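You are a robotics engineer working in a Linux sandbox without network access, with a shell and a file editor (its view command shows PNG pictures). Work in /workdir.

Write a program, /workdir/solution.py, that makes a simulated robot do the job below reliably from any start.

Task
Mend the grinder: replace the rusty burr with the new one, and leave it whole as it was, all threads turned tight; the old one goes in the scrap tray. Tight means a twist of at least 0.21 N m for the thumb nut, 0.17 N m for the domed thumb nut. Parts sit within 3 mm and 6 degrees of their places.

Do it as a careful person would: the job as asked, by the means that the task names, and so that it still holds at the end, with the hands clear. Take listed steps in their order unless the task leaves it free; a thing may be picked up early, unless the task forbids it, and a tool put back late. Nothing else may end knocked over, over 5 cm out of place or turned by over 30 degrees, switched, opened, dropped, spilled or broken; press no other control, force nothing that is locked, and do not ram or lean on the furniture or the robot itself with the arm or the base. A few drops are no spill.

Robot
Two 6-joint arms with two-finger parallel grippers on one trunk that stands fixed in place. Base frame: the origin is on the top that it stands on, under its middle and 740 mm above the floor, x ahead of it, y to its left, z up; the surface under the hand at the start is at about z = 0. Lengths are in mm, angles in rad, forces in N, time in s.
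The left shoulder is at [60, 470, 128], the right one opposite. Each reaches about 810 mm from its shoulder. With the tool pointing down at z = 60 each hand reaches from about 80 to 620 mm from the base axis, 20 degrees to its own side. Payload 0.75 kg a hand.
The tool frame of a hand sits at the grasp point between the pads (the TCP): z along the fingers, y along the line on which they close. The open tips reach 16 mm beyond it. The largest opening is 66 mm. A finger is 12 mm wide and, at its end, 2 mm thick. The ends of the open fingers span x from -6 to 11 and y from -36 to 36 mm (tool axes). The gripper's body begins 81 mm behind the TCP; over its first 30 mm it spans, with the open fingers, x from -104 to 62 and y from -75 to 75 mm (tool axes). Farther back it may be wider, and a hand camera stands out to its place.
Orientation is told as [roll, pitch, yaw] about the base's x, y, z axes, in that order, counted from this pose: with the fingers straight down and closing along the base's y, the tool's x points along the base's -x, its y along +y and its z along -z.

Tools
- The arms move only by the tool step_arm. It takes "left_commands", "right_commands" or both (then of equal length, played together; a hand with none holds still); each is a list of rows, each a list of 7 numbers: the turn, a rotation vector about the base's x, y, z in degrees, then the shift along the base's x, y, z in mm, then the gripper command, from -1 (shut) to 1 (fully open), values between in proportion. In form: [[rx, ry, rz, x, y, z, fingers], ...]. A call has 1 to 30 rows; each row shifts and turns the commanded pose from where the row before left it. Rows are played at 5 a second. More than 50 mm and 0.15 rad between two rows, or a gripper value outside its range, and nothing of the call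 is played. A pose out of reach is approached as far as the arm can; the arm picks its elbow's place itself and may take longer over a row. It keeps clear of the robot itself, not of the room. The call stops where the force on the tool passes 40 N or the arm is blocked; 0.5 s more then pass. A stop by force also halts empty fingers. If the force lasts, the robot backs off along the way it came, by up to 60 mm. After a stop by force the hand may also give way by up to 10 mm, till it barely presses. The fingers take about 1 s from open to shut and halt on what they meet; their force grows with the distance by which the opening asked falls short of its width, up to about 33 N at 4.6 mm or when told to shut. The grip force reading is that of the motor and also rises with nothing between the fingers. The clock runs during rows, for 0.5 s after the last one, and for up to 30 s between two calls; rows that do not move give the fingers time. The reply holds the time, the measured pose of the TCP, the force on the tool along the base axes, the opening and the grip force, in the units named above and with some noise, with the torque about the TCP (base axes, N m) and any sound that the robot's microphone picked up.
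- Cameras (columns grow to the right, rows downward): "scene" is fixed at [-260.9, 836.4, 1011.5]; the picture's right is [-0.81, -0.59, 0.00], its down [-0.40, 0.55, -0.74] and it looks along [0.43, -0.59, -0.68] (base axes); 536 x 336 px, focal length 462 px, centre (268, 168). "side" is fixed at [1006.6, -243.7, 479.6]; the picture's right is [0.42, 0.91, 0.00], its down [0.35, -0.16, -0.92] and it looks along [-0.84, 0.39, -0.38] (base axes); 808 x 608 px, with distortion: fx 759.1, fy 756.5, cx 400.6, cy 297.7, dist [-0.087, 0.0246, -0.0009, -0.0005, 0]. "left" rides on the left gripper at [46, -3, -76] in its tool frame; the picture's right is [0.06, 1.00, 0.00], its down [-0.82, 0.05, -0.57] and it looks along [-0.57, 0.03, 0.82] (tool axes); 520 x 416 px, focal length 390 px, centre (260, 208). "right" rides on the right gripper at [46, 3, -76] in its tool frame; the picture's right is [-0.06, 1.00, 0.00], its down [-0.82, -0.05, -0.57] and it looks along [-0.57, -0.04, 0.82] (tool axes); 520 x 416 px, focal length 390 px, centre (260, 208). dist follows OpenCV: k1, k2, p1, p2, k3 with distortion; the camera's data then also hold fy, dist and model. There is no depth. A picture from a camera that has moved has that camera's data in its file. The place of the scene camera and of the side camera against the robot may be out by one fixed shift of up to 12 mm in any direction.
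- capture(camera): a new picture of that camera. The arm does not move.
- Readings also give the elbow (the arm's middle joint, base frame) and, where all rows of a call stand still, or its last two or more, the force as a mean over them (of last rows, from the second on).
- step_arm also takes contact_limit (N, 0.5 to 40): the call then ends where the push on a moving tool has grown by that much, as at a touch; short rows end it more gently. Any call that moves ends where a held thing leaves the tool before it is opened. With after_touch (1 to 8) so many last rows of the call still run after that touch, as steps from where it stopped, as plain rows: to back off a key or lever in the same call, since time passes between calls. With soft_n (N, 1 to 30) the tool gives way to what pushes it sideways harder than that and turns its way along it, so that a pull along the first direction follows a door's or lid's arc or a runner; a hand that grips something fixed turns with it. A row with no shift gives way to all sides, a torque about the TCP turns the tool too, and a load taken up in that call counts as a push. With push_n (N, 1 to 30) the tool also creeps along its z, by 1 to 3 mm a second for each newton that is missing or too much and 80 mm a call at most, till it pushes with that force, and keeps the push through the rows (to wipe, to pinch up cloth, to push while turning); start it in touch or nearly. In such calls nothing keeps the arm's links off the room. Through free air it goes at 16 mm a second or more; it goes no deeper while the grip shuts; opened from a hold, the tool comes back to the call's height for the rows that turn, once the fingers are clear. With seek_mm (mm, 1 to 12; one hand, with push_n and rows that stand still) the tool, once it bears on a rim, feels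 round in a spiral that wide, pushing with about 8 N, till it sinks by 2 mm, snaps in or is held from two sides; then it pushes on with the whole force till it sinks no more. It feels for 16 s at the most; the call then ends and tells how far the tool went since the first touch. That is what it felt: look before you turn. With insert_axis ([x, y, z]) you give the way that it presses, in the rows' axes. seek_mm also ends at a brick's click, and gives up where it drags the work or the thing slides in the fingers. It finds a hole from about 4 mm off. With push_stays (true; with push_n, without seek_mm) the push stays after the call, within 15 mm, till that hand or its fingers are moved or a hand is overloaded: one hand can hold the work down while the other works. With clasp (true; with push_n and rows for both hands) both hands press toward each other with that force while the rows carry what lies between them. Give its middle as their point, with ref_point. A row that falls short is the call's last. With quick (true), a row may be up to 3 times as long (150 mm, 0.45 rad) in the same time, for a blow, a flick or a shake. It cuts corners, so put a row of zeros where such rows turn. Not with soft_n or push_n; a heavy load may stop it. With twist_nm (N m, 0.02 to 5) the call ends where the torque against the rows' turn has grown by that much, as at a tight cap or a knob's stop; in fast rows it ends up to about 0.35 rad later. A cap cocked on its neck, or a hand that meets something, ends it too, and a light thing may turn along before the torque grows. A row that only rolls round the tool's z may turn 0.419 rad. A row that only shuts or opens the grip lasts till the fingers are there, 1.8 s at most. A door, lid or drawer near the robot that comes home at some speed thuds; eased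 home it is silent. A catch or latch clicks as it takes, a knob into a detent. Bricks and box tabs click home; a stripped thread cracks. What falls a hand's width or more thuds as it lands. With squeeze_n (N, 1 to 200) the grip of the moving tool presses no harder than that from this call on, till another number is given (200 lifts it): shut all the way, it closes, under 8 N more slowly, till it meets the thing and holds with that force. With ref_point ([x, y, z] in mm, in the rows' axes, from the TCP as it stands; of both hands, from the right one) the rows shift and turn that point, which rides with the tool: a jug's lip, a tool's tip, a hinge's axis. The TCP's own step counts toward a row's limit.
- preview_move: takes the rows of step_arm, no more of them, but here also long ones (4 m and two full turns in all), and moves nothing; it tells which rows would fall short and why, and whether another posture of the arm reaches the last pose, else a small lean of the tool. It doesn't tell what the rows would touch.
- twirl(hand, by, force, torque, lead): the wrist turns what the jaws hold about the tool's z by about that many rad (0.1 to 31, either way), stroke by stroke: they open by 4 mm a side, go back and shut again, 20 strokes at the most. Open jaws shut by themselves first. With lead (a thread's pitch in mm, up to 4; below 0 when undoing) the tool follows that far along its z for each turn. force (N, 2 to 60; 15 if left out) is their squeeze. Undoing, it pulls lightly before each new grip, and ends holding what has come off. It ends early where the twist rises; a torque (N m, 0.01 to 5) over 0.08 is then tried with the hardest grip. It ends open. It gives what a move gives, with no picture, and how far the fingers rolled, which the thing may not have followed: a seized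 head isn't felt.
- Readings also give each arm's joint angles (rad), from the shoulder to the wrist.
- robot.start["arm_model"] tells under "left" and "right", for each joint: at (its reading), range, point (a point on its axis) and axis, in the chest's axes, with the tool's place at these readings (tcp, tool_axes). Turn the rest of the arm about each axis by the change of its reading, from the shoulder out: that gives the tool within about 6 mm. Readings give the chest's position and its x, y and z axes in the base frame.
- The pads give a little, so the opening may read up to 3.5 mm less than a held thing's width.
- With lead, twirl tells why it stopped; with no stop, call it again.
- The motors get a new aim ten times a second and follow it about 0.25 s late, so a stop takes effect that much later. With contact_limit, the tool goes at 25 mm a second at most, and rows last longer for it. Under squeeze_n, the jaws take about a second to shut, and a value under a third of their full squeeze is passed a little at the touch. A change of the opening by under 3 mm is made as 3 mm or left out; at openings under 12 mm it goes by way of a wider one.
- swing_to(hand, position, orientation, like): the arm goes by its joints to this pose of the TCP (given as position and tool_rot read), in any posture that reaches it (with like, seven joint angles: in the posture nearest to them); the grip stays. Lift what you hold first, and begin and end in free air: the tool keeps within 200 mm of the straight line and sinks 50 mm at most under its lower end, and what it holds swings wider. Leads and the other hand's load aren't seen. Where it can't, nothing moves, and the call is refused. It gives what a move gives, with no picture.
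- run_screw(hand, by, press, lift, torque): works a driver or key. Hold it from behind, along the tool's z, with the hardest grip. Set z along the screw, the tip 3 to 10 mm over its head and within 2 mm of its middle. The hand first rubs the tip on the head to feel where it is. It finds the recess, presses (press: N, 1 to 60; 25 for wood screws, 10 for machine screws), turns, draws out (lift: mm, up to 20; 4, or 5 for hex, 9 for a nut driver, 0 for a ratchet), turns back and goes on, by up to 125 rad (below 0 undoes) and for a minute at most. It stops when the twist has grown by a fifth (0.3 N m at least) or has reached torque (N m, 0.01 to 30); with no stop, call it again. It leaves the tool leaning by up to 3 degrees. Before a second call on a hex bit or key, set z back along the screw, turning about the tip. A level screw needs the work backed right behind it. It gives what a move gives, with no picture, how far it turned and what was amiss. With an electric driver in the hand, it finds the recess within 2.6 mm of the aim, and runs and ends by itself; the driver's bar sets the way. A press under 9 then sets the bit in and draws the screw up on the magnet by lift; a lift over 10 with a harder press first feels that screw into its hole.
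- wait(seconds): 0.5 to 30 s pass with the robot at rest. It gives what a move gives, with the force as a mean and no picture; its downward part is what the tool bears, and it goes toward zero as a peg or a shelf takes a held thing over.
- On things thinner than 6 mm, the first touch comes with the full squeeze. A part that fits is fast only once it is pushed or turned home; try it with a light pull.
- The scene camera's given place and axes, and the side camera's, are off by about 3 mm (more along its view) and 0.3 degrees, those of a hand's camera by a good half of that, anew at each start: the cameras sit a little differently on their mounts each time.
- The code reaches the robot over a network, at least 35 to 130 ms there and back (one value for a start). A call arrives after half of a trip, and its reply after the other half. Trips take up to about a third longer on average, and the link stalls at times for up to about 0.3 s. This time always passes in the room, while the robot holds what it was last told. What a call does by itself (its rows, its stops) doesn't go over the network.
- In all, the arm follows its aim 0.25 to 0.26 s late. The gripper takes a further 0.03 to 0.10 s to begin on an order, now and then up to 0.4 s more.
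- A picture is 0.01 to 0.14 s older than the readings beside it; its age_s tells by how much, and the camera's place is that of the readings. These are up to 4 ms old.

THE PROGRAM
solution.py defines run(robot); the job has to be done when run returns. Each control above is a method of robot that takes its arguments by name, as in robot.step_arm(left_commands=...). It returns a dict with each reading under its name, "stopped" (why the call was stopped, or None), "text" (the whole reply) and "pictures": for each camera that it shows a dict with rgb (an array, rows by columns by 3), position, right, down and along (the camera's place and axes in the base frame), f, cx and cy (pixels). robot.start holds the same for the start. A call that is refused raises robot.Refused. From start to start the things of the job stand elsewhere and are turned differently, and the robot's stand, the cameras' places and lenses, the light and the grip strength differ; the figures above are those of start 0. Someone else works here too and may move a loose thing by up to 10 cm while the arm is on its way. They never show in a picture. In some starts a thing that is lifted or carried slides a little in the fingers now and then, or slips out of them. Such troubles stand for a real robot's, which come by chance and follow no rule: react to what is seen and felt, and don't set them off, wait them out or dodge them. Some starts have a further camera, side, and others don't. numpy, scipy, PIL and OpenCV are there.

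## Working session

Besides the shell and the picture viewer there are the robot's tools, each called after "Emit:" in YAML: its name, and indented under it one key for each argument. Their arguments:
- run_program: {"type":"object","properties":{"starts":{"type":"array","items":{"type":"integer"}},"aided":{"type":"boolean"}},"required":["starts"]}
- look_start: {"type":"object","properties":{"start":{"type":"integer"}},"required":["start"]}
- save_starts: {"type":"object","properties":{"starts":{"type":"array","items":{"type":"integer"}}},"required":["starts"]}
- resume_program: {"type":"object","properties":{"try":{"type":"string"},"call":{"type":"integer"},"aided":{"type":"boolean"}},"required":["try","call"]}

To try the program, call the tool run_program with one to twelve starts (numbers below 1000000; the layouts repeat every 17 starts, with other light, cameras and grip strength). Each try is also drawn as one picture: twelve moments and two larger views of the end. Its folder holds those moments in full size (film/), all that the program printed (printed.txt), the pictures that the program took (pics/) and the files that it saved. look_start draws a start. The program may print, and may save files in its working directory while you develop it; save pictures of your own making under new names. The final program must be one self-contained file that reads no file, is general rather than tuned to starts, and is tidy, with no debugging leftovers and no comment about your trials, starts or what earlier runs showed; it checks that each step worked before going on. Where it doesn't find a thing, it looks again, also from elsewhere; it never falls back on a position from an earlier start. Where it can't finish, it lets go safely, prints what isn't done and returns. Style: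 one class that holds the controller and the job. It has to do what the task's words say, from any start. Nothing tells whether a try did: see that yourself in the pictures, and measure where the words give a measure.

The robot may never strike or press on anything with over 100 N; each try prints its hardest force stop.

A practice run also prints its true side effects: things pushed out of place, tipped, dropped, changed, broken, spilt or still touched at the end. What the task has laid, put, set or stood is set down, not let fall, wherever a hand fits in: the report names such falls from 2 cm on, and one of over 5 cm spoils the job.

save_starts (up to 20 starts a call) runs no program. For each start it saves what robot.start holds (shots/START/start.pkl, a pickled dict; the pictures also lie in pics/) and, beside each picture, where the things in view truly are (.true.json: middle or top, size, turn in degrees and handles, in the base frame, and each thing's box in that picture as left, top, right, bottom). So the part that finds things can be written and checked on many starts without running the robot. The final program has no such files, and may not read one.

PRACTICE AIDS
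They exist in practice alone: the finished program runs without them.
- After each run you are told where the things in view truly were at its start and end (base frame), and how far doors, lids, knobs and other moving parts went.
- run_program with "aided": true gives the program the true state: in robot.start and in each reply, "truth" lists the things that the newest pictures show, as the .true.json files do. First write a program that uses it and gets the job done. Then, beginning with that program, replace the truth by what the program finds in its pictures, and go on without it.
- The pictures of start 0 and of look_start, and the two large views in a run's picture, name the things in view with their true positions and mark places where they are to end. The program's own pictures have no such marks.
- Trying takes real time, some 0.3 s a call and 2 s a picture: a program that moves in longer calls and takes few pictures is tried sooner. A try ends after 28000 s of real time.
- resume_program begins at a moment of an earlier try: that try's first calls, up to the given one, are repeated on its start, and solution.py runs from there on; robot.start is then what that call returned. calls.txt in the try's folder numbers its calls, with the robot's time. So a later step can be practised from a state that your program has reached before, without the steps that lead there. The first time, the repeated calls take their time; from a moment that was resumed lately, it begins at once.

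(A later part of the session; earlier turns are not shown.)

```bash
cd /workdir && ls && cat build.sh && wc -l p*.py && cat p1_geom.py p2_shapes.py
```

```text
__pycache__
build.sh
core.py
dev
m.sh
mont.py
old
p1_geom.py
p2_shapes.py
p3_models.py
p4_pics.py
p5_arm.py
p6_see.py
p7_find.py
p8_plan.py
p9_job.py
pics
runs
shots
solution.py
start0
v
#!/bin/bash
cd /workdir; cat p[0-9]_*.py > core.py
  107 p1_geom.py
  138 p2_shapes.py
   81 p3_models.py
   85 p4_pics.py
  229 p5_arm.py
  230 p6_see.py
  174 p7_find.py
  139 p8_plan.py
  431 p9_job.py
 1614 total
"""Mend the grinder: take it apart, swap the rusty burr for the new one, and put it together.

The arms' readings are only roughly true, so the hand cameras do the measuring: the edges of a
3-D model of every thing are fitted to each picture, and one Kalman filter keeps the poses of
the things, the error of each arm and the mount of each camera. Lengths are in mm, angles in rad.
"""
from functools import partial
from itertools import product
from types import SimpleNamespace as Record

import cv2
import numpy as np
from scipy.spatial import cKDTree
from scipy.spatial.transform import Rotation

# ---------------------------------------------------------------------------- poses

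UP = np.array([0.0, 0.0, 1.0])
TOOL_DOWN = np.diag([-1.0, 1.0, -1.0])


def turn(vector):
    return Rotation.from_rotvec(vector).as_matrix()


def turn_of(matrix):
    return Rotation.from_matrix(matrix).as_rotvec()


def frame(axes=np.eye(3), place=(0, 0, 0)):
    pose = np.eye(4)
    pose[:3, :3], pose[:3, 3] = axes, place
    return pose


def upright(x, y, z, yaw=0.0):
    return frame(turn(yaw * UP), (x, y, z))


def inverse(pose):
    return frame(pose[:3, :3].T, -pose[:3, :3].T @ pose[:3, 3])


def carry(pose, points):
    return np.asarray(points, float) @ pose[:3, :3].T + pose[:3, 3]


def raised(poses, by):
    poses = np.array(poses)
    poses[..., 2, 3] += by
    return poses


def pitched(angle):
    return frame(turn((0, angle, 0)))


def swung(pose, vector, about):
    """The pose turned by a rotation vector about a point."""
    return frame(turn(vector), about - turn(vector) @ about) @ pose


def nudged(pose, step):
    """The pose moved by a six-vector: a shift, and a turn about its own origin."""
    return frame(turn(step[3:]) @ pose[:3, :3], pose[:3, 3] + step[:3])


def gap(pose, goal):
    """The six-vector that nudges a pose into the goal."""
    return np.r_[goal[:3, 3] - pose[:3, 3], turn_of(goal[:3, :3] @ pose[:3, :3].T)]


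def unit(vectors):
    vectors = np.asarray(vectors, float)
    return vectors / np.maximum(np.linalg.norm(vectors, axis=-1, keepdims=True), 1e-9)


def wrap(angle, period=2 * np.pi):
    return (angle + period / 2) % period - period / 2


def bearing(vector):
    return np.arctan2(vector[1], vector[0])


def heading(angle):
    return np.array([np.cos(angle), np.sin(angle), 0.0])


def yaw_of(pose):
    return np.arctan2(-pose[..., 0, 1], pose[..., 1, 1])


def tilt_of(pose):
    return np.arccos(np.clip(pose[2, 2], -1, 1))


def apart(a, b):
    """Level distance between places."""
    return np.linalg.norm(np.asarray(a)[..., :2] - np.asarray(b)[..., :2], axis=-1)


def spread(xy=0.0, z=0.0, tilt=0.0, yaw=0.0):
    """Covariance of a pose from its standard deviations in mm and degrees."""
    return np.diag(np.r_[xy, xy, z, np.radians([tilt, tilt, yaw])] ** 2)


# ---------------------------------------------------------------------------- shapes

# How the inner side of an edge differs from its outer side, as (lightness, warmth of colour).
ANY, LIGHT, DARK, WARM, COLD = range(5)
CONTRAST = np.array([(0, 0), (1, 0), (-1, 0), (0, 1), (0, -1)], float)


def line(start, end, outward, contrast=ANY):
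    return "line", contrast, np.array(start, float), np.array(end, float), np.array(outward, float)


def circle(radius, z, contrast=ANY, x=0, y=0):
    """A level circle; a negative radius is the rim of a hole."""
    return "circle", contrast, np.array([x, y, z], float), radius


def outline(profile, contrast=ANY, x=0, y=0):
    """The outline and sharp rims of a round body, from its (radius, z) profile, bottom first."""
    return "outline", contrast, np.array([x, y, 0.0]), np.array(profile, float)


def rectangle(half_x, half_y, z, contrast=ANY, side=1):
    corners = [(-half_x, -half_y, z), (half_x, -half_y, z), (half_x, half_y, z), (-half_x, half_y, z)]
    return [line(corners[i], corners[(i + 1) % 4], side * heading((i - 1) * np.pi / 2), contrast) for i in range(4)]


def block(half_x, half_y, low, high, x=0, y=0):
    return "block", np.array([x, y, (low + high) / 2]), np.array([half_x, half_y, (high - low) / 2])


def drum(radius, low, high, x=0, y=0):
    return "drum", np.array([x, y, (low + high) / 2]), np.array([radius, radius, (high - low) / 2])


def trace(edge, eye, step):
    """Points along an edge as seen from the eye, with its direction and outward side at each."""
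    kind, _, at, *rest = edge
    if kind == "line":
        count = int(np.linalg.norm(rest[0] - at) / step) + 1
        points = at + np.outer((np.arange(count) + 0.5) / count, rest[0] - at)
        return points, np.tile(unit(rest[0] - at), (count, 1)), np.tile(rest[1], (count, 1))
    if kind == "circle":
        angles = np.linspace(0, 2 * np.pi, max(10, int(2 * np.pi * abs(rest[0]) / step)), endpoint=False)
        radial = np.stack([np.cos(angles), np.sin(angles), 0 * angles], 1)
        return at + abs(rest[0]) * radial, radial[:, [1, 0, 2]] * (-1, 1, 0), np.sign(rest[0]) * radial
    profile, eye, pieces = rest[0], eye - at, []
    normals = unit(np.diff(profile, axis=0)[:, ::-1] * (1, -1))
    facing = (normals * ((0, eye[2]) - profile[:-1])).sum(1)
    for i, (out, up) in enumerate(normals):
        if abs(facing[i]) < abs(out) * np.hypot(*eye[:2]):
            for angle in bearing(eye) + np.arccos(-facing[i] / out / np.hypot(*eye[:2])) * np.array([-1, 1]):
                axes = np.array([heading(angle), UP])
                pieces.append(trace(line(*(at + profile[i:i + 2] @ axes), (out, up) @ axes), eye, step))
        if i:
            points, along, radial = trace(circle(*profile[i], ANY, *at[:2]), eye, step)
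            below, above = (normals[k, 0] * (radial @ eye) + facing[k] > 0 for k in (i - 1, i))
            keep = (below ^ above) | (below & (normals[i - 1] @ normals[i] < 0.5))
            middle = normals[i - 1] + normals[i]
            pieces.append((points[keep], along[keep], middle[0] * radial[keep] + middle[1] * UP))
    return [np.concatenate(column) for column in zip(np.zeros((3, 0, 3)), *pieces)]


def hidden(solids, points, eye):
    """Which points have one of the solids between them and the eye."""
    reach = np.linalg.norm(eye - points, axis=1)
    rays = unit(eye - points)
    rays[np.abs(rays) < 1e-9] = 1e-9
    blocked = np.zeros(len(points), bool)
    for kind, centre, half in solids:
        off = points - centre
        a, b = (-half - off) / rays, (half - off) / rays
        enter, leave = np.minimum(a, b).max(1), np.maximum(a, b).min(1)
        if kind == "drum":
            level, middle = (rays[:, :2] ** 2).sum(1), -(off * rays)[:, :2].sum(1)
            chord = np.sqrt(np.maximum(middle ** 2 - level * ((off[:, :2] ** 2).sum(1) - half[0] ** 2), 0))
            enter, leave = np.maximum((middle - chord) / level, enter), np.minimum((middle + chord) / level, leave)
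        blocked |= np.minimum(leave, reach) > np.maximum(enter, 0) + 0.3
    return blocked


def distance_to(solids, points):
    """Roughly how far each point lies outside the solids; below zero it is inside."""
    distance = np.full(len(points), np.inf)
    for kind, centre, half in solids:
        off = np.abs(points - centre)
        if kind == "drum":
            off[:, :2] = np.hypot(off[:, :1], off[:, 1:2])
        distance = np.minimum(distance, (off - half).max(1))
    return distance


def surface(solids, step=6.0):
    """Points spread over the solids' surfaces."""
    clouds = [np.zeros((0, 3))]
    for kind, centre, half in solids:
        grid = np.stack(np.meshgrid(*[np.linspace(-1, 1, int(2 * h / step) + 2) for h in half]), -1).reshape(-1, 3)
        grid = grid[np.abs(grid).max(1) > 0.999]
        if kind == "drum":
            grid[:, :2] = unit(grid[:, :2]) * np.abs(grid[:, :2]).max(1, keepdims=True)
        clouds.append(centre + grid * half)
    return np.concatenate(clouds)


def make_shape(edges=(), solids=(), period=0.0, rests=(frame(),), **grip):
    """Edges to see a thing by, solids that it fills, the turn that leaves it the same, and how it can lie."""
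    cloud = surface(solids)
    middle = (cloud.min(0) + cloud.max(0)) / 2 if solids else np.zeros(3)
    return Record(edges=edges, solids=solids, cloud=cloud, middle=middle, period=period, rests=rests,
                  size=np.linalg.norm(cloud - middle, axis=1).max(initial=0), **grip)


def finger_edges(opening):
    """The straight outlines of both fingers, in the tool's frame."""
    edges = []
    for side in (-1, 1):
        def spot(x, out, z):
            return x, side * (opening / 2 + out), z
        edges += [line(spot(-1.9, 0.2, 17.1), spot(-17.1, 4.45, -25), (-1, 0, 0)),
                  line(spot(7.0, 0.2, 17.1), spot(-1.9, 0.2, 17.1), (0, -side, 0)),
                  line(spot(8.2, 1.6, 17.1), spot(13.5, 13.9, -10), (1, 0, 0))]
    return edges


def distance_to_hand(points, least, most):
    """How far points, in the tool's frame, lie outside the hand at openings from least to most.

    The fingers are taken as stouter than they are, the more so the farther from their tips.
    """
    x, y, up = points[:, 0], np.abs(points[:, 1]), FINGER_TIP - points[:, 2]
    fingers = np.max([y - most / 2 - 2 - 0.46 * up, least / 2 - y, x - 8.2 - 0.25 * up, -1.9 - 0.4 * up - x, -up, up - 100], 0)
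    return np.minimum(fingers, distance_to(PALM, points))


FINGER_TIP = 17.0
PAD = 12.5
PALM = [block(88, 92, -200, -76, x=-21), block(24, 30, -110, -61, x=44)]
PALM_POINTS = surface(PALM, 60)
```

```bash
cd /workdir && cat p3_models.py p4_pics.py
```

```text
# ---------------------------------------------------------------------------- the things of the job

BOARD_TOP = 12.0
BOARD_HALF = np.array([400.0, 155.0])
TRAY_FLOOR = 4.0
LID_TOP = 90.0
STUDS = (-64.0, 64.0)
THREAD_PITCH = 1.0
THREAD_TURNS = 6.0
MAST = surface([drum(50, 0, 70, x=60), drum(25, 70, 600, x=60)], 15)


def tipped(*degrees):
    return tuple(pitched(angle) for angle in np.radians(degrees))


# A part also has: its width between the pads, the opening to approach it with, and the height
# above its foot at which the pads take it.
SHAPES = {
    "board": make_shape(rectangle(390, 145.3, 0, WARM, side=-1), period=np.pi),
    "peg": make_shape([outline([(0, 0), (5.5, 0), (5.5, 9), (0, 9)], WARM)], [drum(5, 0, 8.5)]),
    "tray": make_shape(
        rectangle(55, 45, 20, WARM),
        [block(3, 44, 0, 18, x=x) for x in (-51, 51)] + [block(54, 3, 0, 18, y=y) for y in (-41, 41)], np.pi),
    "body": make_shape(
        rectangle(83.6, 55.6, -1, WARM) + rectangle(78, 50, -75, WARM) + rectangle(3.9, 3.9, 75)
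        + [outline([(0, 0), (32, 0), (32, 3), (28, 3)], COLD), outline([(6, 0), (6, 62)]),
           outline([(3, 76), (3, 82), (1.9, 83.2), (0, 83.2)])]
        + [outline([(0, 0), (7.8, 0), (7.8, 20), (3, 20)], DARK, x) for x in STUDS]
        + [outline([(3, 20), (3, 30), (2, 31), (0, 31)], LIGHT, x) for x in STUDS],
        [block(82, 54, -8, -1.5), block(77, 49, -78, -1.5), block(89, 59, -78, -76),
         drum(5.8, 0, 63.5), block(3.5, 3.5, 63, 74.5), drum(2.7, 75, 82)]
        + [drum(radius, 0, top, x) for x in STUDS for radius, top in ((7.4, 19.5), (2.7, 29.7))], 2 * np.pi),
    "burr": make_shape(
        [outline([(0, 0), (16.7, 0), (16.7, 8), (10.3, 26), (0, 26)]), circle(-6.6, 26, LIGHT), circle(-6.6, 0, LIGHT)],
        [drum(16, 0.3, 8), drum(12.5, 8, 17), drum(9.7, 17, 25.6)], rests=tipped(0, 30, 110, 180),
        width=32.5, opening=42, pad=6.3),
    "ring": make_shape(
        [outline([(0, 0), (26.8, 0), (26.8, 19.4), (0, 19.4)]), circle(-13.5, 20), circle(-20, 0)],
        [drum(26.3, 0.3, 19)], rests=tipped(0, 90, 180), width=52.8, opening=66, pad=12),
    "hopper": make_shape(
        [circle(29.05, 40), circle(-26.7, 40, LIGHT), circle(10.6, 40, LIGHT), circle(-6.6, 40, LIGHT), circle(-18, 0)]
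        + rectangle(76.7, 13.2, 4, WARM) + rectangle(76.7, 13.2, 0, WARM)[::2] + [circle(-3.6, 4, ANY, x) for x in STUDS],
        [drum(28, 0.3, 39.5), block(76, 12.7, 0.3, 3.6)], np.pi,
        rests=(frame(), frame(turn((np.pi / 2, 0, 0))), pitched(np.pi)), width=56.5, opening=66, pad=32),
    "nut": make_shape(
        [outline([(0, 0), (14.1, 0), (14.1, 17), (0, 17)]), circle(-3, 17, LIGHT), circle(-3, 0, LIGHT)],
        [drum(13.5, 0.3, 16.6)], rests=tipped(0, 90), width=26.3, opening=37, pad=11.5, grip_lever=0.0105),
    "crank": make_shape(
        [edge for z in (0, 12) for edge in rectangle(10.6, 10.6, z) + rectangle(4.6, 4.6, z, side=-1)]
        + [line((side * 6.4, -11, 5.8), (side * 6.4, -75, 5.8), (side, 0, 0)) for side in (-1, 1)]
        + [outline([(5, 14), (9.9, 17), (10.9, 24), (10.6, 31), (7.1, 35), (0, 36)], WARM, y=-70.2)],
        [block(10.3, 10.3, 0.3, 11.6), block(6, 33, 0.5, 5.3, y=-43), drum(9.5, 17, 32, y=-70), drum(5, 5, 35.5, y=-70)],
        2 * np.pi, rests=(frame(), *tipped(90, -90), frame(turn((2.8, 0, 0)))), width=20.7, opening=36, pad=6.5),
    "cap": make_shape(
        [outline([(0, 0), (12.5, 0), (12.7, 9), (12.3, 13.5), (10, 17.8), (5.6, 20.7), (0, 21.5)]), circle(-3, 0, LIGHT)],
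        [drum(12, 0.3, 13), drum(9.3, 13, 17.5), drum(4, 17.5, 20.5)], rests=tipped(0, 90, 180),
        width=24, opening=34, pad=7, grip_lever=0.014),
}


def make_part(shape, seat, pin_top, ledges=(), tight=None):
    """A part of the grinder. Its seat, the top of the pin that it goes over, and the heights at
    which it can catch on its way down are counted from the middle of the lid; a nut is tight at
    the given twist."""
    return Record(shape=SHAPES[shape], seat=frame(place=seat), pin_top=pin_top, ledges=ledges, tight=tight)


PARTS = {
    "rusty burr": make_part("burr", (0, 0, 0), 83),
    "new burr": make_part("burr", (0, 0, 0), 83, (75, 64)),
    "ring": make_part("ring", (0, 0, 0), 83, (3,)),
    "hopper": make_part("hopper", (0, 0, 20), 83, (43, 32)),
    "first nut": make_part("nut", (STUDS[0], 0, 24), 31, tight=0.21),
    "second nut": make_part("nut", (STUDS[1], 0, 24), 31, tight=0.21),
    "crank": make_part("crank", (0, 0, 64), 83, (75,)),
    "domed nut": make_part("cap", (0, 0, 76), 83, tight=0.17),
}
ABOVE_THE_BURR = ("ring", "hopper", "first nut", "second nut", "crank", "domed nut")


# ---------------------------------------------------------------------------- pictures

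WIDEST_SLIDE = 64
LIKELY = 0.2


def develop(picture):
    """A picture as lightness and warmth of colour, whose steps a colour cast leaves alone."""
    rgb = picture["rgb"].astype(np.float32)
    layers = np.dstack([0.25 * np.sqrt(rgb.mean(2) + 4), np.log((rgb[..., 0] + 14) / (rgb[..., 2] + 14))])
    return Record(rgb=rgb, layers=cv2.GaussianBlur(layers, (0, 0), 0.8), f=picture["f"],
                  centre=np.array([picture["cx"], picture["cy"]]) - 0.5, size=np.array(rgb.shape[1::-1]),
                  maps={}, hits={})


def project(view, camera, points):
    local = carry(inverse(camera), points)
    return view.f * local[..., :2] / np.maximum(local[..., 2:], 1e-3) + view.centre


def sample(image, pixels):
    pixels = pixels.astype(np.float32)
    return cv2.remap(image, pixels[..., 0], pixels[..., 1], cv2.INTER_LINEAR, borderMode=cv2.BORDER_REPLICATE)


def step_strength(steps, contrast):
    """Size of steps in (lightness, warmth), and whether they have the expected sense."""
    size = np.hypot(steps[..., 0], steps[..., 1])
    return size, ((steps * contrast).sum(-1) >= 0.25 * size * np.abs(contrast).sum(-1))


def crossings(view, seen, reach):
    """Offset and strength of the picture's edges along the normal through each model point."""
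    offsets = np.arange(-reach - 2, reach + 3)
    pixels = seen.pixels[:, None] + offsets[:, None] * seen.normals[:, None]
    sideways = 1.5 * seen.normals[:, None, ::-1] * (-1, 1)
    profile = sum(sample(view.layers, pixels + k * sideways) for k in (-1, 0, 1)) / 3
    size, right_sense = step_strength(profile[:, :-2] - profile[:, 2:], CONTRAST[seen.contrast][:, None])
    before, here, after = size[:, :-2], size[:, 1:-1], size[:, 2:]
    peak = (here >= before) & (here > after) & right_sense[:, 1:-1]
    fraction = np.clip(0.5 * (before - after) / np.minimum(before - 2 * here + after, -1e-6), -0.5, 0.5)
    return offsets[2:-2] + fraction, np.where(peak, np.clip((here - 0.03) / 0.15, 0, 1), 0)


def edge_map(view, direction, contrast):
    """How well each pixel's surroundings show an edge facing one of 16 directions."""
    if (direction, contrast) not in view.maps:
        if "slopes" not in view.maps:
            view.maps["slopes"] = [cv2.Sobel(view.layers, cv2.CV_32F, *order) / 4 for order in ((1, 0), (0, 1))]
        across, down = view.maps["slopes"]
        c, s = heading(direction * np.pi / 8)[:2].astype(np.float32)
        size, right_sense = step_strength(-c * across - s * down, CONTRAST[contrast].astype(np.float32))
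        purity = size ** 2 / ((across ** 2 + down ** 2).sum(2) + 1e-6)
        score = np.clip((size - 0.04) / 0.15, 0, 1) * purity ** 4 * right_sense
        score = cv2.GaussianBlur(cv2.dilate(score, np.ones((3, 3), np.uint8)), (0, 0), 1.0)
        view.maps[direction, contrast] = np.pad(score - cv2.blur(score, (25, 25)) / 2, WIDEST_SLIDE)
    return view.maps[direction, contrast]


def slide(view, seen, reach):
    """The shift in pixels at which the model points lie best on edges, and their summed score."""
    total = np.zeros((reach + 1, reach + 1), np.float32)
    directions = np.round(bearing(seen.normals.T) * 8 / np.pi).astype(int) % 16
    for (u, v), direction, contrast in zip(np.round(seen.pixels).astype(int) + WIDEST_SLIDE - reach, directions, seen.contrast):
        total += edge_map(view, direction, contrast)[v:v + 2 * reach + 1:2, u:u + 2 * reach + 1:2]
    row, column = np.unravel_index(total.argmax(), total.shape)
    return 2.0 * np.array([column, row]) - reach, total[row, column]


def support(view, name):
    """The share of a thing's edges that the picture bears out."""
    hits = view.hits.get(name, np.zeros(0))
    return hits.sum() / (len(hits) + 4)


def missing(view, name):
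    """Whether a thing should be plain to see in the picture, and isn't."""
    return len(view.hits.get(name, ())) >= 30 and support(view, name) < 0.4


def slip(size):
    """Covariance of a thing that may have slid between the pads by about so much, in the tool's axes."""
    return np.diag((size * np.r_[0.8, 0.2, 0.8, np.radians([0.3, 1.5, 0.3])]) ** 2)
```

```bash
cd /workdir && cat p5_arm.py p6_see.py
```

```text
# ---------------------------------------------------------------------------- the robot

HANDS = ("left", "right")
JOINTS = [0, 1, 3, 4, 5, 6]
SAG = np.array([0, 10, 12, 0, -3, 0]) * 1e-3
DROOP = np.array([(2, 0, 8), (0, -0.018, 0)])
FULL_OPENING = 66.0
FULL_SQUEEZE = 200
ARM_LENGTH = 606.0
HAND_LENGTH = 200.0
LONGEST_STRETCH = 595.0
WIDEST_TWIST = 2.75
ATTEMPTS = 5
RUNNING_TWIST = 0.17
TWIST_MARGIN = 0.08
# Offsets (x, y, yaw) to try in turn where a part catches on a ledge.
FEELERS = [np.zeros(3)] + [np.append(size * heading(angle)[:2], 0.012 * np.sin(1.3 * angle))
                           for size, angle in zip(np.linspace(0.6, 1.6, 14), 2.4 * np.arange(14))]


class Setback(Exception):
    """A step went wrong in a way that is worth another try."""


class GrinderRepair:
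    """Controller of both arms, the model of the scene, and the job itself."""

    def __init__(self, robot):
        self.robot = robot
        self.reply = robot.start
        self.arms = {hand: self.describe_arm(hand) for hand in HANDS}
        self.things = {}
        self.covariance = np.zeros((0, 0))
        self.keep_off = []
        self.tightened = set()
        for hand in HANDS:
            picture = robot.start["pictures"][hand]
            axes = Rotation.from_matrix(np.array([picture[k] for k in ("right", "down", "along")]).T).as_matrix()
            mount = inverse(self.reading(hand)) @ frame(axes, picture["position"])
            self.add(hand, make_shape())
            self.add(hand + " camera", make_shape())
            self.add(hand + " fingers", make_shape(finger_edges(FULL_OPENING)))
            self.enter(hand, None, frame(), spread(4, 3, 2.5, 1.5))
            self.enter(hand + " camera", hand, mount, spread(2, 2, 0.2, 0.2))
            self.things[hand + " fingers"].on = hand
        for name in ("board", "peg", "tray", "body", *PARTS):
            self.add(name, PARTS[name].shape if name in PARTS else SHAPES[name])

    # ------------------------------------------------------------------------ kinematics

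    def describe_arm(self, hand):
        model, chest = self.reply["arm_model"][hand], np.array(self.reply["chest position"])
        points = np.array(model["point"])[JOINTS] + chest
        axes = Rotation.from_matrix(np.array(model["tool_axes"]).T).as_matrix()
        aim = frame(turn(yaw_of(self.reading(hand)) * UP) @ TOOL_DOWN, self.reading(hand)[:3, 3] + 6 * UP)
        return Record(angles=np.array(model["at"])[JOINTS], points=points, axes=unit(np.array(model["axis"])[JOINTS]),
                      shoulder=points[1], tool=frame(axes, model["tcp"] + chest), aim=aim, slack=np.zeros(6),
                      opening=FULL_OPENING, wide=FULL_OPENING, last_look=self.reading(hand), drag=[5.0], idle=False)

    def reading(self, hand):
        """The pose of the tool as the motors tell it."""
        axes = Rotation.from_euler("xyz", self.reply[hand + "_tool_rot"]).as_matrix() @ TOOL_DOWN
        return frame(axes, self.reply[hand + "_position"])

    def width(self, hand):
        return self.reply[hand + "_grip_width"]

    def upward_force(self, hand):
        return self.reply[hand + "_force"][2]

    def forward(self, hand, angles):
        """Tool pose and Jacobian at these joint angles."""
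        arm, pose, axes, points = self.arms[hand], frame(), [], []
        for point, axis, change in zip(arm.points, arm.axes, angles - arm.angles):
            axes.append(pose[:3, :3] @ axis)
            points.append(carry(pose, point))
            pose = pose @ swung(frame(), axis * change, point)
        pose = pose @ arm.tool
        return pose, np.vstack([np.cross(axes, pose[:3, 3] - points).T, np.transpose(axes)])

    def joint_angles(self, hand, pose):
        """The joint angles for a pose near the present one."""
        angles = np.array(self.reply[hand + "_joint angles"])[JOINTS]
        weights = np.repeat([1, HAND_LENGTH], 3)
        for _ in range(6):
            now, jacobian = self.forward(hand, angles)
            jacobian = jacobian * weights[:, None]
            angles = angles + np.linalg.solve(jacobian.T @ jacobian + 25 * np.eye(6), jacobian.T @ (gap(now, pose) * weights))
        return angles

    def jacobian(self, hand):
        return self.forward(hand, np.array(self.reply[hand + "_joint angles"])[JOINTS])[1]

    def azimuth(self, hand, place):
        return bearing(np.asarray(place)[:2] - self.arms[hand].shoulder[:2])

    def nearer_hand(self, place):
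        return min(HANDS, key=lambda hand: apart(place, self.arms[hand].shoulder))

    def posture(self, hand, poses):
        """The arm's stretch, and the bend and twist of its wrist, at these true tool poses."""
        error = gap(frame(), self.things[hand].pose)
        error = error[:3] + np.cross(error[3:], HAND_LENGTH * UP)
        pointing = poses[..., :3, 2]
        wrist = poses[..., :3, 3] - HAND_LENGTH * pointing - self.arms[hand].shoulder
        out, up = apart(wrist, (0, 0)) - error[0], wrist[..., 2] - error[2]
        stretch, azimuth = np.hypot(out, up), np.arctan2(wrist[..., 1], wrist[..., 0])
        forearm = np.arctan2(out, up) + np.arccos(np.minimum(stretch / ARM_LENGTH, 1))
        outward = pointing[..., 0] * np.cos(azimuth) + pointing[..., 1] * np.sin(azimuth)
        bend = np.arccos(np.clip(np.sin(forearm) * outward + np.cos(forearm) * pointing[..., 2], -1, 1))
        return Record(stretch=stretch, bend=bend, azimuth=azimuth, twist=wrap(yaw_of(poses) - azimuth))

    def strain(self, hand, poses):
        """How awkward these true tool poses are for the arm; infinite where it can't take them."""
        arm = self.posture(hand, poses)
        lean = np.degrees(np.arccos(np.clip(-poses[..., 2, 2], -1, 1)))
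        cost = (np.maximum(arm.stretch - 540, 0) / 30) ** 2 + (arm.twist / 1.5) ** 2 + lean / 6 + 60 * np.abs(poses[..., 2, 1])
        able = ((arm.stretch > 215) & (arm.stretch <= LONGEST_STRETCH) & (arm.bend < 2.1) & (arm.bend > 0.35)
                & (np.abs(arm.twist) <= WIDEST_TWIST) & (lean < 56))
        return np.where(able, cost, np.inf)

    def within_reach(self, hand, pose, about=None):
        """The pose, leant outward about a point (the pads, if none is given) as far as the arm's length asks."""
        about = carry(pose, (0, 0, PAD)) if about is None else about
        step = np.radians(0.5) * heading(self.azimuth(hand, about) - np.pi / 2)
        for _ in range(80):
            arm = self.posture(hand, pose)
            if arm.stretch <= LONGEST_STRETCH and arm.bend < 2.1:
                break
            pose = swung(pose, step, about)
        return pose

    def arm_error(self, hand, place):
        """The arm's error as a six-vector; it turns with the arm about the shoulder."""
        axes = turn(self.azimuth(hand, place) * UP)
        return (gap(frame(), self.things[hand].pose).reshape(2, 3) @ axes.T).ravel()

    def as_read(self, hand, pose):
        """What the motors tell when the tool truly has this pose."""
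        return nudged(pose, -self.arm_error(hand, pose[:3, 3]))

    def aim_for(self, hand, reading):
        """The aim at which the sagging arm comes to rest near this reading."""
        return nudged(reading, (DROOP @ turn(self.azimuth(hand, reading[:3, 3]) * UP).T).ravel())

    def dead_band(self, hand):
        """How far each joint's aim may lead before the joint follows; the shoulder's grows with its load."""
        reach = apart(self.reading(hand)[:3, 3], self.arms[hand].shoulder)
        return np.array([3, 5 + 0.031 * reach, 8, 3, 4.5, 4]) * 1e-3

    # ------------------------------------------------------------------------ moving

    def play(self, hand, poses=(), opening=None, rest=0, **options):
        """Lead the arm's aim through the poses, one a row; returns whether a rise in twist ended that."""
        arm = self.arms[hand]
        arm.opening, arm.idle = arm.opening if opening is None else opening, False
        grip = float(np.clip(2 * arm.opening / FULL_OPENING - 1, -1, 1))
        poses = [arm.aim, *poses]
        poses += poses[-1:] * rest
        for first in range(0, len(poses) - 1, 30):
            batch = poses[first:first + 31]
            steps = [gap(a, b) for a, b in zip(batch, batch[1:])]
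            rows = [[*np.degrees(s[3:]).tolist(), *s[:3].tolist(), grip] for s in steps]
            before = self.reading(hand)
            self.reply = self.robot.step_arm(**{hand + "_commands": rows}, **options)
            stop = self.reply["stopped"] or next((key for key in self.reply if "out of reach" in key), None)
            if stop:
                arm.aim, arm.slack = self.reading(hand), SAG.copy()
                if "twist_nm" in options and "torque" in stop:
                    return True
                raise Setback(stop)
            angles = [self.joint_angles(hand, pose) for pose in (batch[-1], batch[0], self.reading(hand), before)]
            band = self.dead_band(hand)
            arm.aim, arm.slack = batch[-1], np.clip(arm.slack + np.dot((1, -1, -1, 1), angles), -band, band)
        return False

    def path(self, hand, start, goal, pace):
        """Poses along a straight line, turning the way that the wrist's range allows."""
        ends = self.posture(hand, np.array([start, goal]))
        swing = np.diff(ends.twist + ends.azimuth)[0]
        lean = turn_of(turn(-swing * UP) @ goal[:3, :3] @ start[:3, :3].T)
        shift = goal[:3, 3] - start[:3, 3]
        count = int(max(np.linalg.norm(shift) / pace, (abs(swing) + np.linalg.norm(lean)) / 0.13)) + 1
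        return [frame(turn(s * swing * UP) @ turn(s * lean) @ start[:3, :3], start[:3, 3] + s * shift)
                for s in np.arange(1, count + 1) / count]

    def move(self, hand, *goals, pace=32, opening=None):
        """Pass through these true tool poses, to within some millimetres."""
        poses = [self.arms[hand].aim]
        for goal in goals:
            poses += self.path(hand, poses[-1], self.aim_for(hand, self.as_read(hand, goal)), pace)
        self.play(hand, poses[1:], opening)
        miss = gap(self.where(hand), goals[-1])
        if np.linalg.norm(miss[:3]) > 20 or np.linalg.norm(miss[3:]) > 0.08:
            self.arms[hand].aim = self.aim_for(hand, self.reading(hand))
            self.settle(hand, goals[-1], 4, 6, pace=15)

    def glide(self, hand, goal, pace=5):
        """Go straight to a true pose close by, first taking up the dead band of each joint that has to move."""
        arm = self.arms[hand]
        need = self.joint_angles(hand, self.as_read(hand, goal)) - self.joint_angles(hand, self.reading(hand))
        take_up = np.clip(need / 0.002, -1, 1) ** 2 * (np.sign(need) * self.dead_band(hand) - arm.slack)
        start = nudged(arm.aim, self.jacobian(hand) @ (0.85 * take_up))
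        aim = nudged(start, gap(self.where(hand), goal))
        self.play(hand, self.path(hand, start, aim, pace), rest=1)

    def settle(self, hand, goal, level=0.5, height=1.5, pace=8):
        """Bring the tool to a true pose close by, to within so much sideways and in height."""
        for _ in range(6):
            miss = gap(self.where(hand), goal)
            if np.hypot(*miss[:2]) < level and abs(miss[2]) < height and np.linalg.norm(miss[3:]) < 0.01 + 0.01 * level:
                return
            self.glide(hand, goal, pace)
            if self.upward_force(hand) > 22:
                raise Setback("the hand has met something")

    def ease(self, hand, up=0.0):
        """Keep the arm where it is, with no joint straining against its friction."""
        arm = self.arms[hand]
        self.play(hand, [raised(nudged(arm.aim, -self.jacobian(hand) @ arm.slack), up)])

    def shut(self, hand, squeeze):
        self.play(hand, opening=0, rest=1, squeeze_n=squeeze)

    def roll(self, hand, by, opening=None, step=0.4, **options):
        """Open or shut the fingers, then roll about the tool's axis; a positive angle undoes a nut."""
        aim, count = self.arms[hand].aim, int(abs(by) / step) + 1
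        return self.play(hand, [aim @ upright(0, 0, 0, -by * i / count) for i in range(count + 1)], opening, **options)

    # ------------------------------------------------------------------------ the model of the scene

    def add(self, name, shape):
        size = len(self.covariance)
        self.covariance = np.pad(self.covariance, (0, 6))
        self.things[name] = Record(slot=slice(size, size + 6), shape=shape, on=None, pose=frame(), known=False)

    def enter(self, name, on, pose, doubt):
        """Start afresh with a thing, from its pose relative to what it is on."""
        thing = self.things[name]
        thing.on, thing.pose, thing.known = on, pose, True
        self.covariance[thing.slot], self.covariance[:, thing.slot] = 0, 0
        self.doubt(name, doubt)

    def doubt(self, name, more):
        """Add to the uncertainty of a thing, in the axes of what it is on."""
        slot = self.things[name].slot
        self.covariance[slot, slot] += more

    def hand_over(self, name, to, doubt):
        """From now on the thing moves with another (or with nothing)."""
        self.enter(name, to, inverse(self.where(to)) @ self.where(name), doubt)

    def forget(self, name):
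        self.hand_over(name, None, spread())
        for member in self.family(name):
            self.things[member].known = False

    def where(self, name):
        """The true pose of a thing in the base frame."""
        if name is None:
            return frame()
        if name in HANDS:
            return nudged(self.reading(name), self.arm_error(name, self.reply[name + "_position"]))
        return self.where(self.things[name].on) @ self.things[name].pose

    def middle(self, name):
        return carry(self.where(name), self.things[name].shape.middle)

    def basis(self, name):
        """The axes in which the filter counts a thing's errors."""
        if name in HANDS:
            return turn(self.azimuth(name, self.reply[name + "_position"]) * UP)
        return self.where(self.things[name].on)[:3, :3]

    def chain(self, name):
        """A thing, what it is on, what that is on, and so on."""
        return [] if name is None else [name] + self.chain(self.things[name].on)

    def family(self, name):
        """A thing and all that is on it."""
        return [member for member in self.things if name in self.chain(member)]

    def known(self):
        return [name for name, thing in self.things.items() if thing.known and thing.shape.edges]

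    def held(self, hand):
        return next((name for name in PARTS if self.things[name].on == hand), None)

    def poses(self):
        return {name: thing.pose for name, thing in self.things.items()}

    def correct(self, poses, change):
        for name, thing in self.things.items():
            thing.pose = nudged(poses[name], change[thing.slot])

    # ------------------------------------------------------------------------ seeing

    def photograph(self, hand):
        """Take a picture; whatever may have shifted since the last one becomes less certain."""
        arm, now = self.arms[hand], self.reading(hand)
        travel = gap(arm.last_look, now)
        drift = min(0.25 + 0.012 * np.linalg.norm(travel[:3]) + 0.4 * np.linalg.norm(travel[3:]), 2.5)
        self.doubt(hand, spread(drift, drift, 0.06 + 0.15 * drift, 0.1 + 0.15 * drift))
        self.doubt("body", spread(0.2, 0, 0, 0.15))
        if self.held(hand):
            self.doubt(self.held(hand), slip(min(drift, 1.2)))
        arm.last_look = now
        return self.as_view(hand, self.robot.capture(camera=hand)["pictures"][hand])

    def as_view(self, hand, picture):
        view = develop(picture)
        view.hand, view.opening = hand, self.width(hand)
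        camera, view.fingers = self.things[hand + " camera"].pose, np.zeros(view.rgb.shape[:2], np.uint8)
        edges = finger_edges(view.opening)
        for finger in (edges[:3], edges[3:]):
            tips = project(view, camera, [end for edge in finger for end in edge[2:4]])
            far = [tips[i] + 700 * unit(tips[i + 1] - tips[i]) for i in (0, 4)]
            cv2.fillConvexPoly(view.fingers, cv2.convexHull(np.vstack([tips, far]).astype(np.int32)), 1)
        view.fingers = cv2.dilate(view.fingers, np.ones((11, 11), np.uint8))
        return view

    def in_sight(self, view, points, border=3, past=()):
        """Which points are in the picture, and hidden by neither the fingers nor a known thing."""
        camera = self.where(view.hand + " camera")
        eye, pixels = camera[:3, 3], project(view, camera, points)
        sight = ((points - eye) @ camera[:3, 2] > 20) & (pixels > border).all(1) & (pixels < view.size - 1 - border).all(1)
        if view.hand + " fingers" in past or not sight.any():
            return sight
        points, pixels = points[sight], pixels[sight].astype(int)
        _, y, z = carry(inverse(self.where(view.hand)), points).T
        between = (z < FINGER_TIP) & (np.abs(y) < view.opening / 2 + 0.1 * np.minimum(FINGER_TIP - z, 40) - 0.5)
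        blocked, rays = (view.fingers[pixels[:, 1], pixels[:, 0]] > 0) & ~between, unit(points - eye)
        for name in {*self.known(), *past}:
            shape, pose = self.things[name].shape, self.where(name)
            towards = carry(pose, shape.middle) - eye
            if (rays @ towards).max() ** 2 > towards @ towards - shape.size ** 2:
                blocked |= hidden(shape.solids, carry(inverse(pose), points), carry(inverse(pose), eye))
        sight[sight] = ~blocked
        return sight

    def edges_in(self, view, names, spacing=4.5):
        """The points of these things' edges that the model expects to be visible."""
        camera, rows = self.where(view.hand + " camera"), []
        for index, name in enumerate(names):
            pose = self.where(name)
            eye = carry(inverse(pose), camera[:3, 3])
            for edge in self.things[name].shape.edges:
                points, along, outward = trace(edge, eye, spacing * max(np.linalg.norm(eye), 80) / view.f)
                rows.append((carry(pose, points), along @ pose[:3, :3].T, outward @ pose[:3, :3].T,
                             np.full(len(points), edge[1]), np.full(len(points), index)))
        columns = [np.concatenate(column) for column in zip(*rows)]
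        sight = self.in_sight(view, columns[0], past=names)
        points, along, outward, contrast, owner = (column[sight] for column in columns)
        pixels = project(view, camera, points)
        normals = unit(project(view, camera, points + 0.1 * along) - pixels)[:, ::-1] * (1, -1)
        normals *= np.copysign(1, ((project(view, camera, points + 0.1 * outward) - pixels) * normals).sum(1))[:, None]
        return Record(points=points, pixels=pixels, normals=normals, contrast=contrast, owner=owner)

    def sensitivity(self, view, names, seen, directions):
        """How far each point moves in the picture, along its direction, with every unknown."""
        camera = self.where(view.hand + " camera")
        local = carry(inverse(camera), seen.points)
        slope = np.c_[directions, -(directions * local[:, :2]).sum(1) / local[:, 2]] * view.f / local[:, 2:]
        slope = slope @ camera[:3, :3].T
        jacobian = np.zeros((len(local), len(self.covariance)))
        movers = [(seen.owner == i, name, 1) for i, name in enumerate(names)]
        for rows, name, sign in movers + [(np.ones(len(local), bool), view.hand + " camera", -1)]:
            for link in self.chain(name) if rows.any() else ():
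                axes, lever = self.basis(link), seen.points[rows] - self.where(link)[:3, 3]
                jacobian[rows, self.things[link].slot] += sign * np.c_[slope[rows] @ axes, np.cross(lever, slope[rows]) @ axes]
        return jacobian

    def first_guess(self, view, names, reach):
        """The likeliest change of the unknowns that slides these things onto their edges."""
        seen = self.edges_in(view, names)
        if len(seen.points) < 12:
            return None
        shift, _ = slide(view, seen, reach)
        jacobian = np.array([self.sensitivity(view, names, seen, np.tile(axis, (len(seen.points), 1))).mean(0) for axis in np.eye(2)])
        return self.covariance @ jacobian.T @ np.linalg.solve(jacobian @ self.covariance @ jacobian.T + np.eye(2), shift)

    def fit(self, view, names, change=None, widest=12.0):
        """Fit the things' edges to the picture and update the filter; notes in the view how well each fits."""
        size, before = len(self.covariance), self.poses()
        change = np.zeros(size) if change is None else change
        for share, least in ((1.3, 2.5), (1.0, 2.5), (0.7, 2), (0.45, 2), (0.3, 1.5), (0.15, 1.2), (0, 1), (0, 1)):
            self.correct(before, change)
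            seen = self.edges_in(view, names)
            if len(seen.points) < 6:
                self.correct(before, 0 * change)
                return
            jacobian = self.sensitivity(view, names, seen, seen.normals)
            expected = np.sqrt(np.maximum(((jacobian @ self.covariance) * jacobian).sum(1), 0))
            width = np.maximum(share * np.minimum(expected, widest), least)
            offsets, strength = crossings(view, seen, int(2.5 * width.max()) + 1)
            votes = strength * np.exp(-0.5 * (offsets / width[:, None]) ** 2)
            total = votes.sum(1)
            residual = (votes * offsets).sum(1) / (total + 1e-9)
            weighted = jacobian.T * total / (total + 0.15) / (1.5 + width) ** 2
            information = weighted @ jacobian
            gain = np.linalg.solve(np.eye(size) + self.covariance @ information, self.covariance)
            change = gain @ (weighted @ residual + information @ change)
        self.correct(before, change)
        self.covariance = (gain + gain.T) / 2
        view.hits.update({name: np.minimum(2 * total[seen.owner == i], 1) for i, name in enumerate(names)})

    def find_fingers(self, hand):
        """Learn from the fingers in the first picture how the camera sits on the hand."""
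        view, names = self.as_view(hand, self.robot.start["pictures"][hand]), [hand + " fingers"]
        self.fit(view, names, self.first_guess(view, names, 24), widest=6)

    def look(self, hand, *watched):
        """Take a picture and bring the model up to date, following watched things that have moved a little."""
        view, names = self.photograph(hand), self.known()
        if not names:
            return view
        before, covariance, slot = self.poses(), self.covariance, self.things[hand].slot
        if covariance[slot, slot][3, 3] > np.radians(1.2) ** 2:
            self.fit(view, names, self.first_guess(view, names, 56), widest=8)
            return view
        self.fit(view, names)
        strayed = [name for name in dict.fromkeys(("body", self.held(hand), *watched)) if name in names and missing(view, name)]
        if strayed:
            self.correct(before, np.zeros(len(covariance)))
            self.covariance = covariance
            for name in strayed:
                self.follow(view, name)
            self.fit(view, names)
        return view

    def follow(self, view, name):
        """Find a thing again close to where it was."""
        thing, pose, middle = self.things[name], self.where(name), self.middle(name)
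        if thing.on in HANDS:
            turns = [angle * self.where(thing.on)[:3, 1] for angle in np.radians(np.arange(-24, 25, 6))]
        else:
            turns = [angle * UP for angle in np.radians(np.arange(-15, 16, 3) if thing.shape.period else [0])]
        stayed = self.match(view, name, [pose], 4)
        moved = self.match(view, name, [swung(pose, vector, middle) for vector in turns], WIDEST_SLIDE)
        if moved and moved[0].score > max(LIKELY, stayed[0].score + 0.08 if stayed else 0):
            thing.pose = inverse(self.where(thing.on)) @ moved[0].pose
            self.doubt(name, slip(3) if thing.on in HANDS else spread(3, 0, 0, 3))

    def match(self, view, name, poses, reach):
        """Slide a thing level from each pose to where it lies best on the picture's edges; best first."""
        thing, camera, found = self.things[name], self.where(view.hand + " camera"), []
        kept, eye = thing.pose, camera[:3, 3]
        for pose in poses:
            thing.pose = inverse(self.where(thing.on)) @ pose
            seen = self.edges_in(view, self.family(name), 6)
            if len(seen.points) >= 10:
                shift, total = slide(view, seen, reach)
                anchor = seen.points.mean(0)
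                ray = camera[:3, :3] @ np.append((project(view, camera, anchor) + shift - view.centre) / view.f, 1)
                way = eye + ray * (anchor[2] - eye[2]) / ray[2] - anchor
                found.append(Record(score=total / (len(seen.points) + 8), pose=frame(place=way) @ pose))
        thing.pose = kept
        return sorted(found, key=lambda guess: -guess.score)
```

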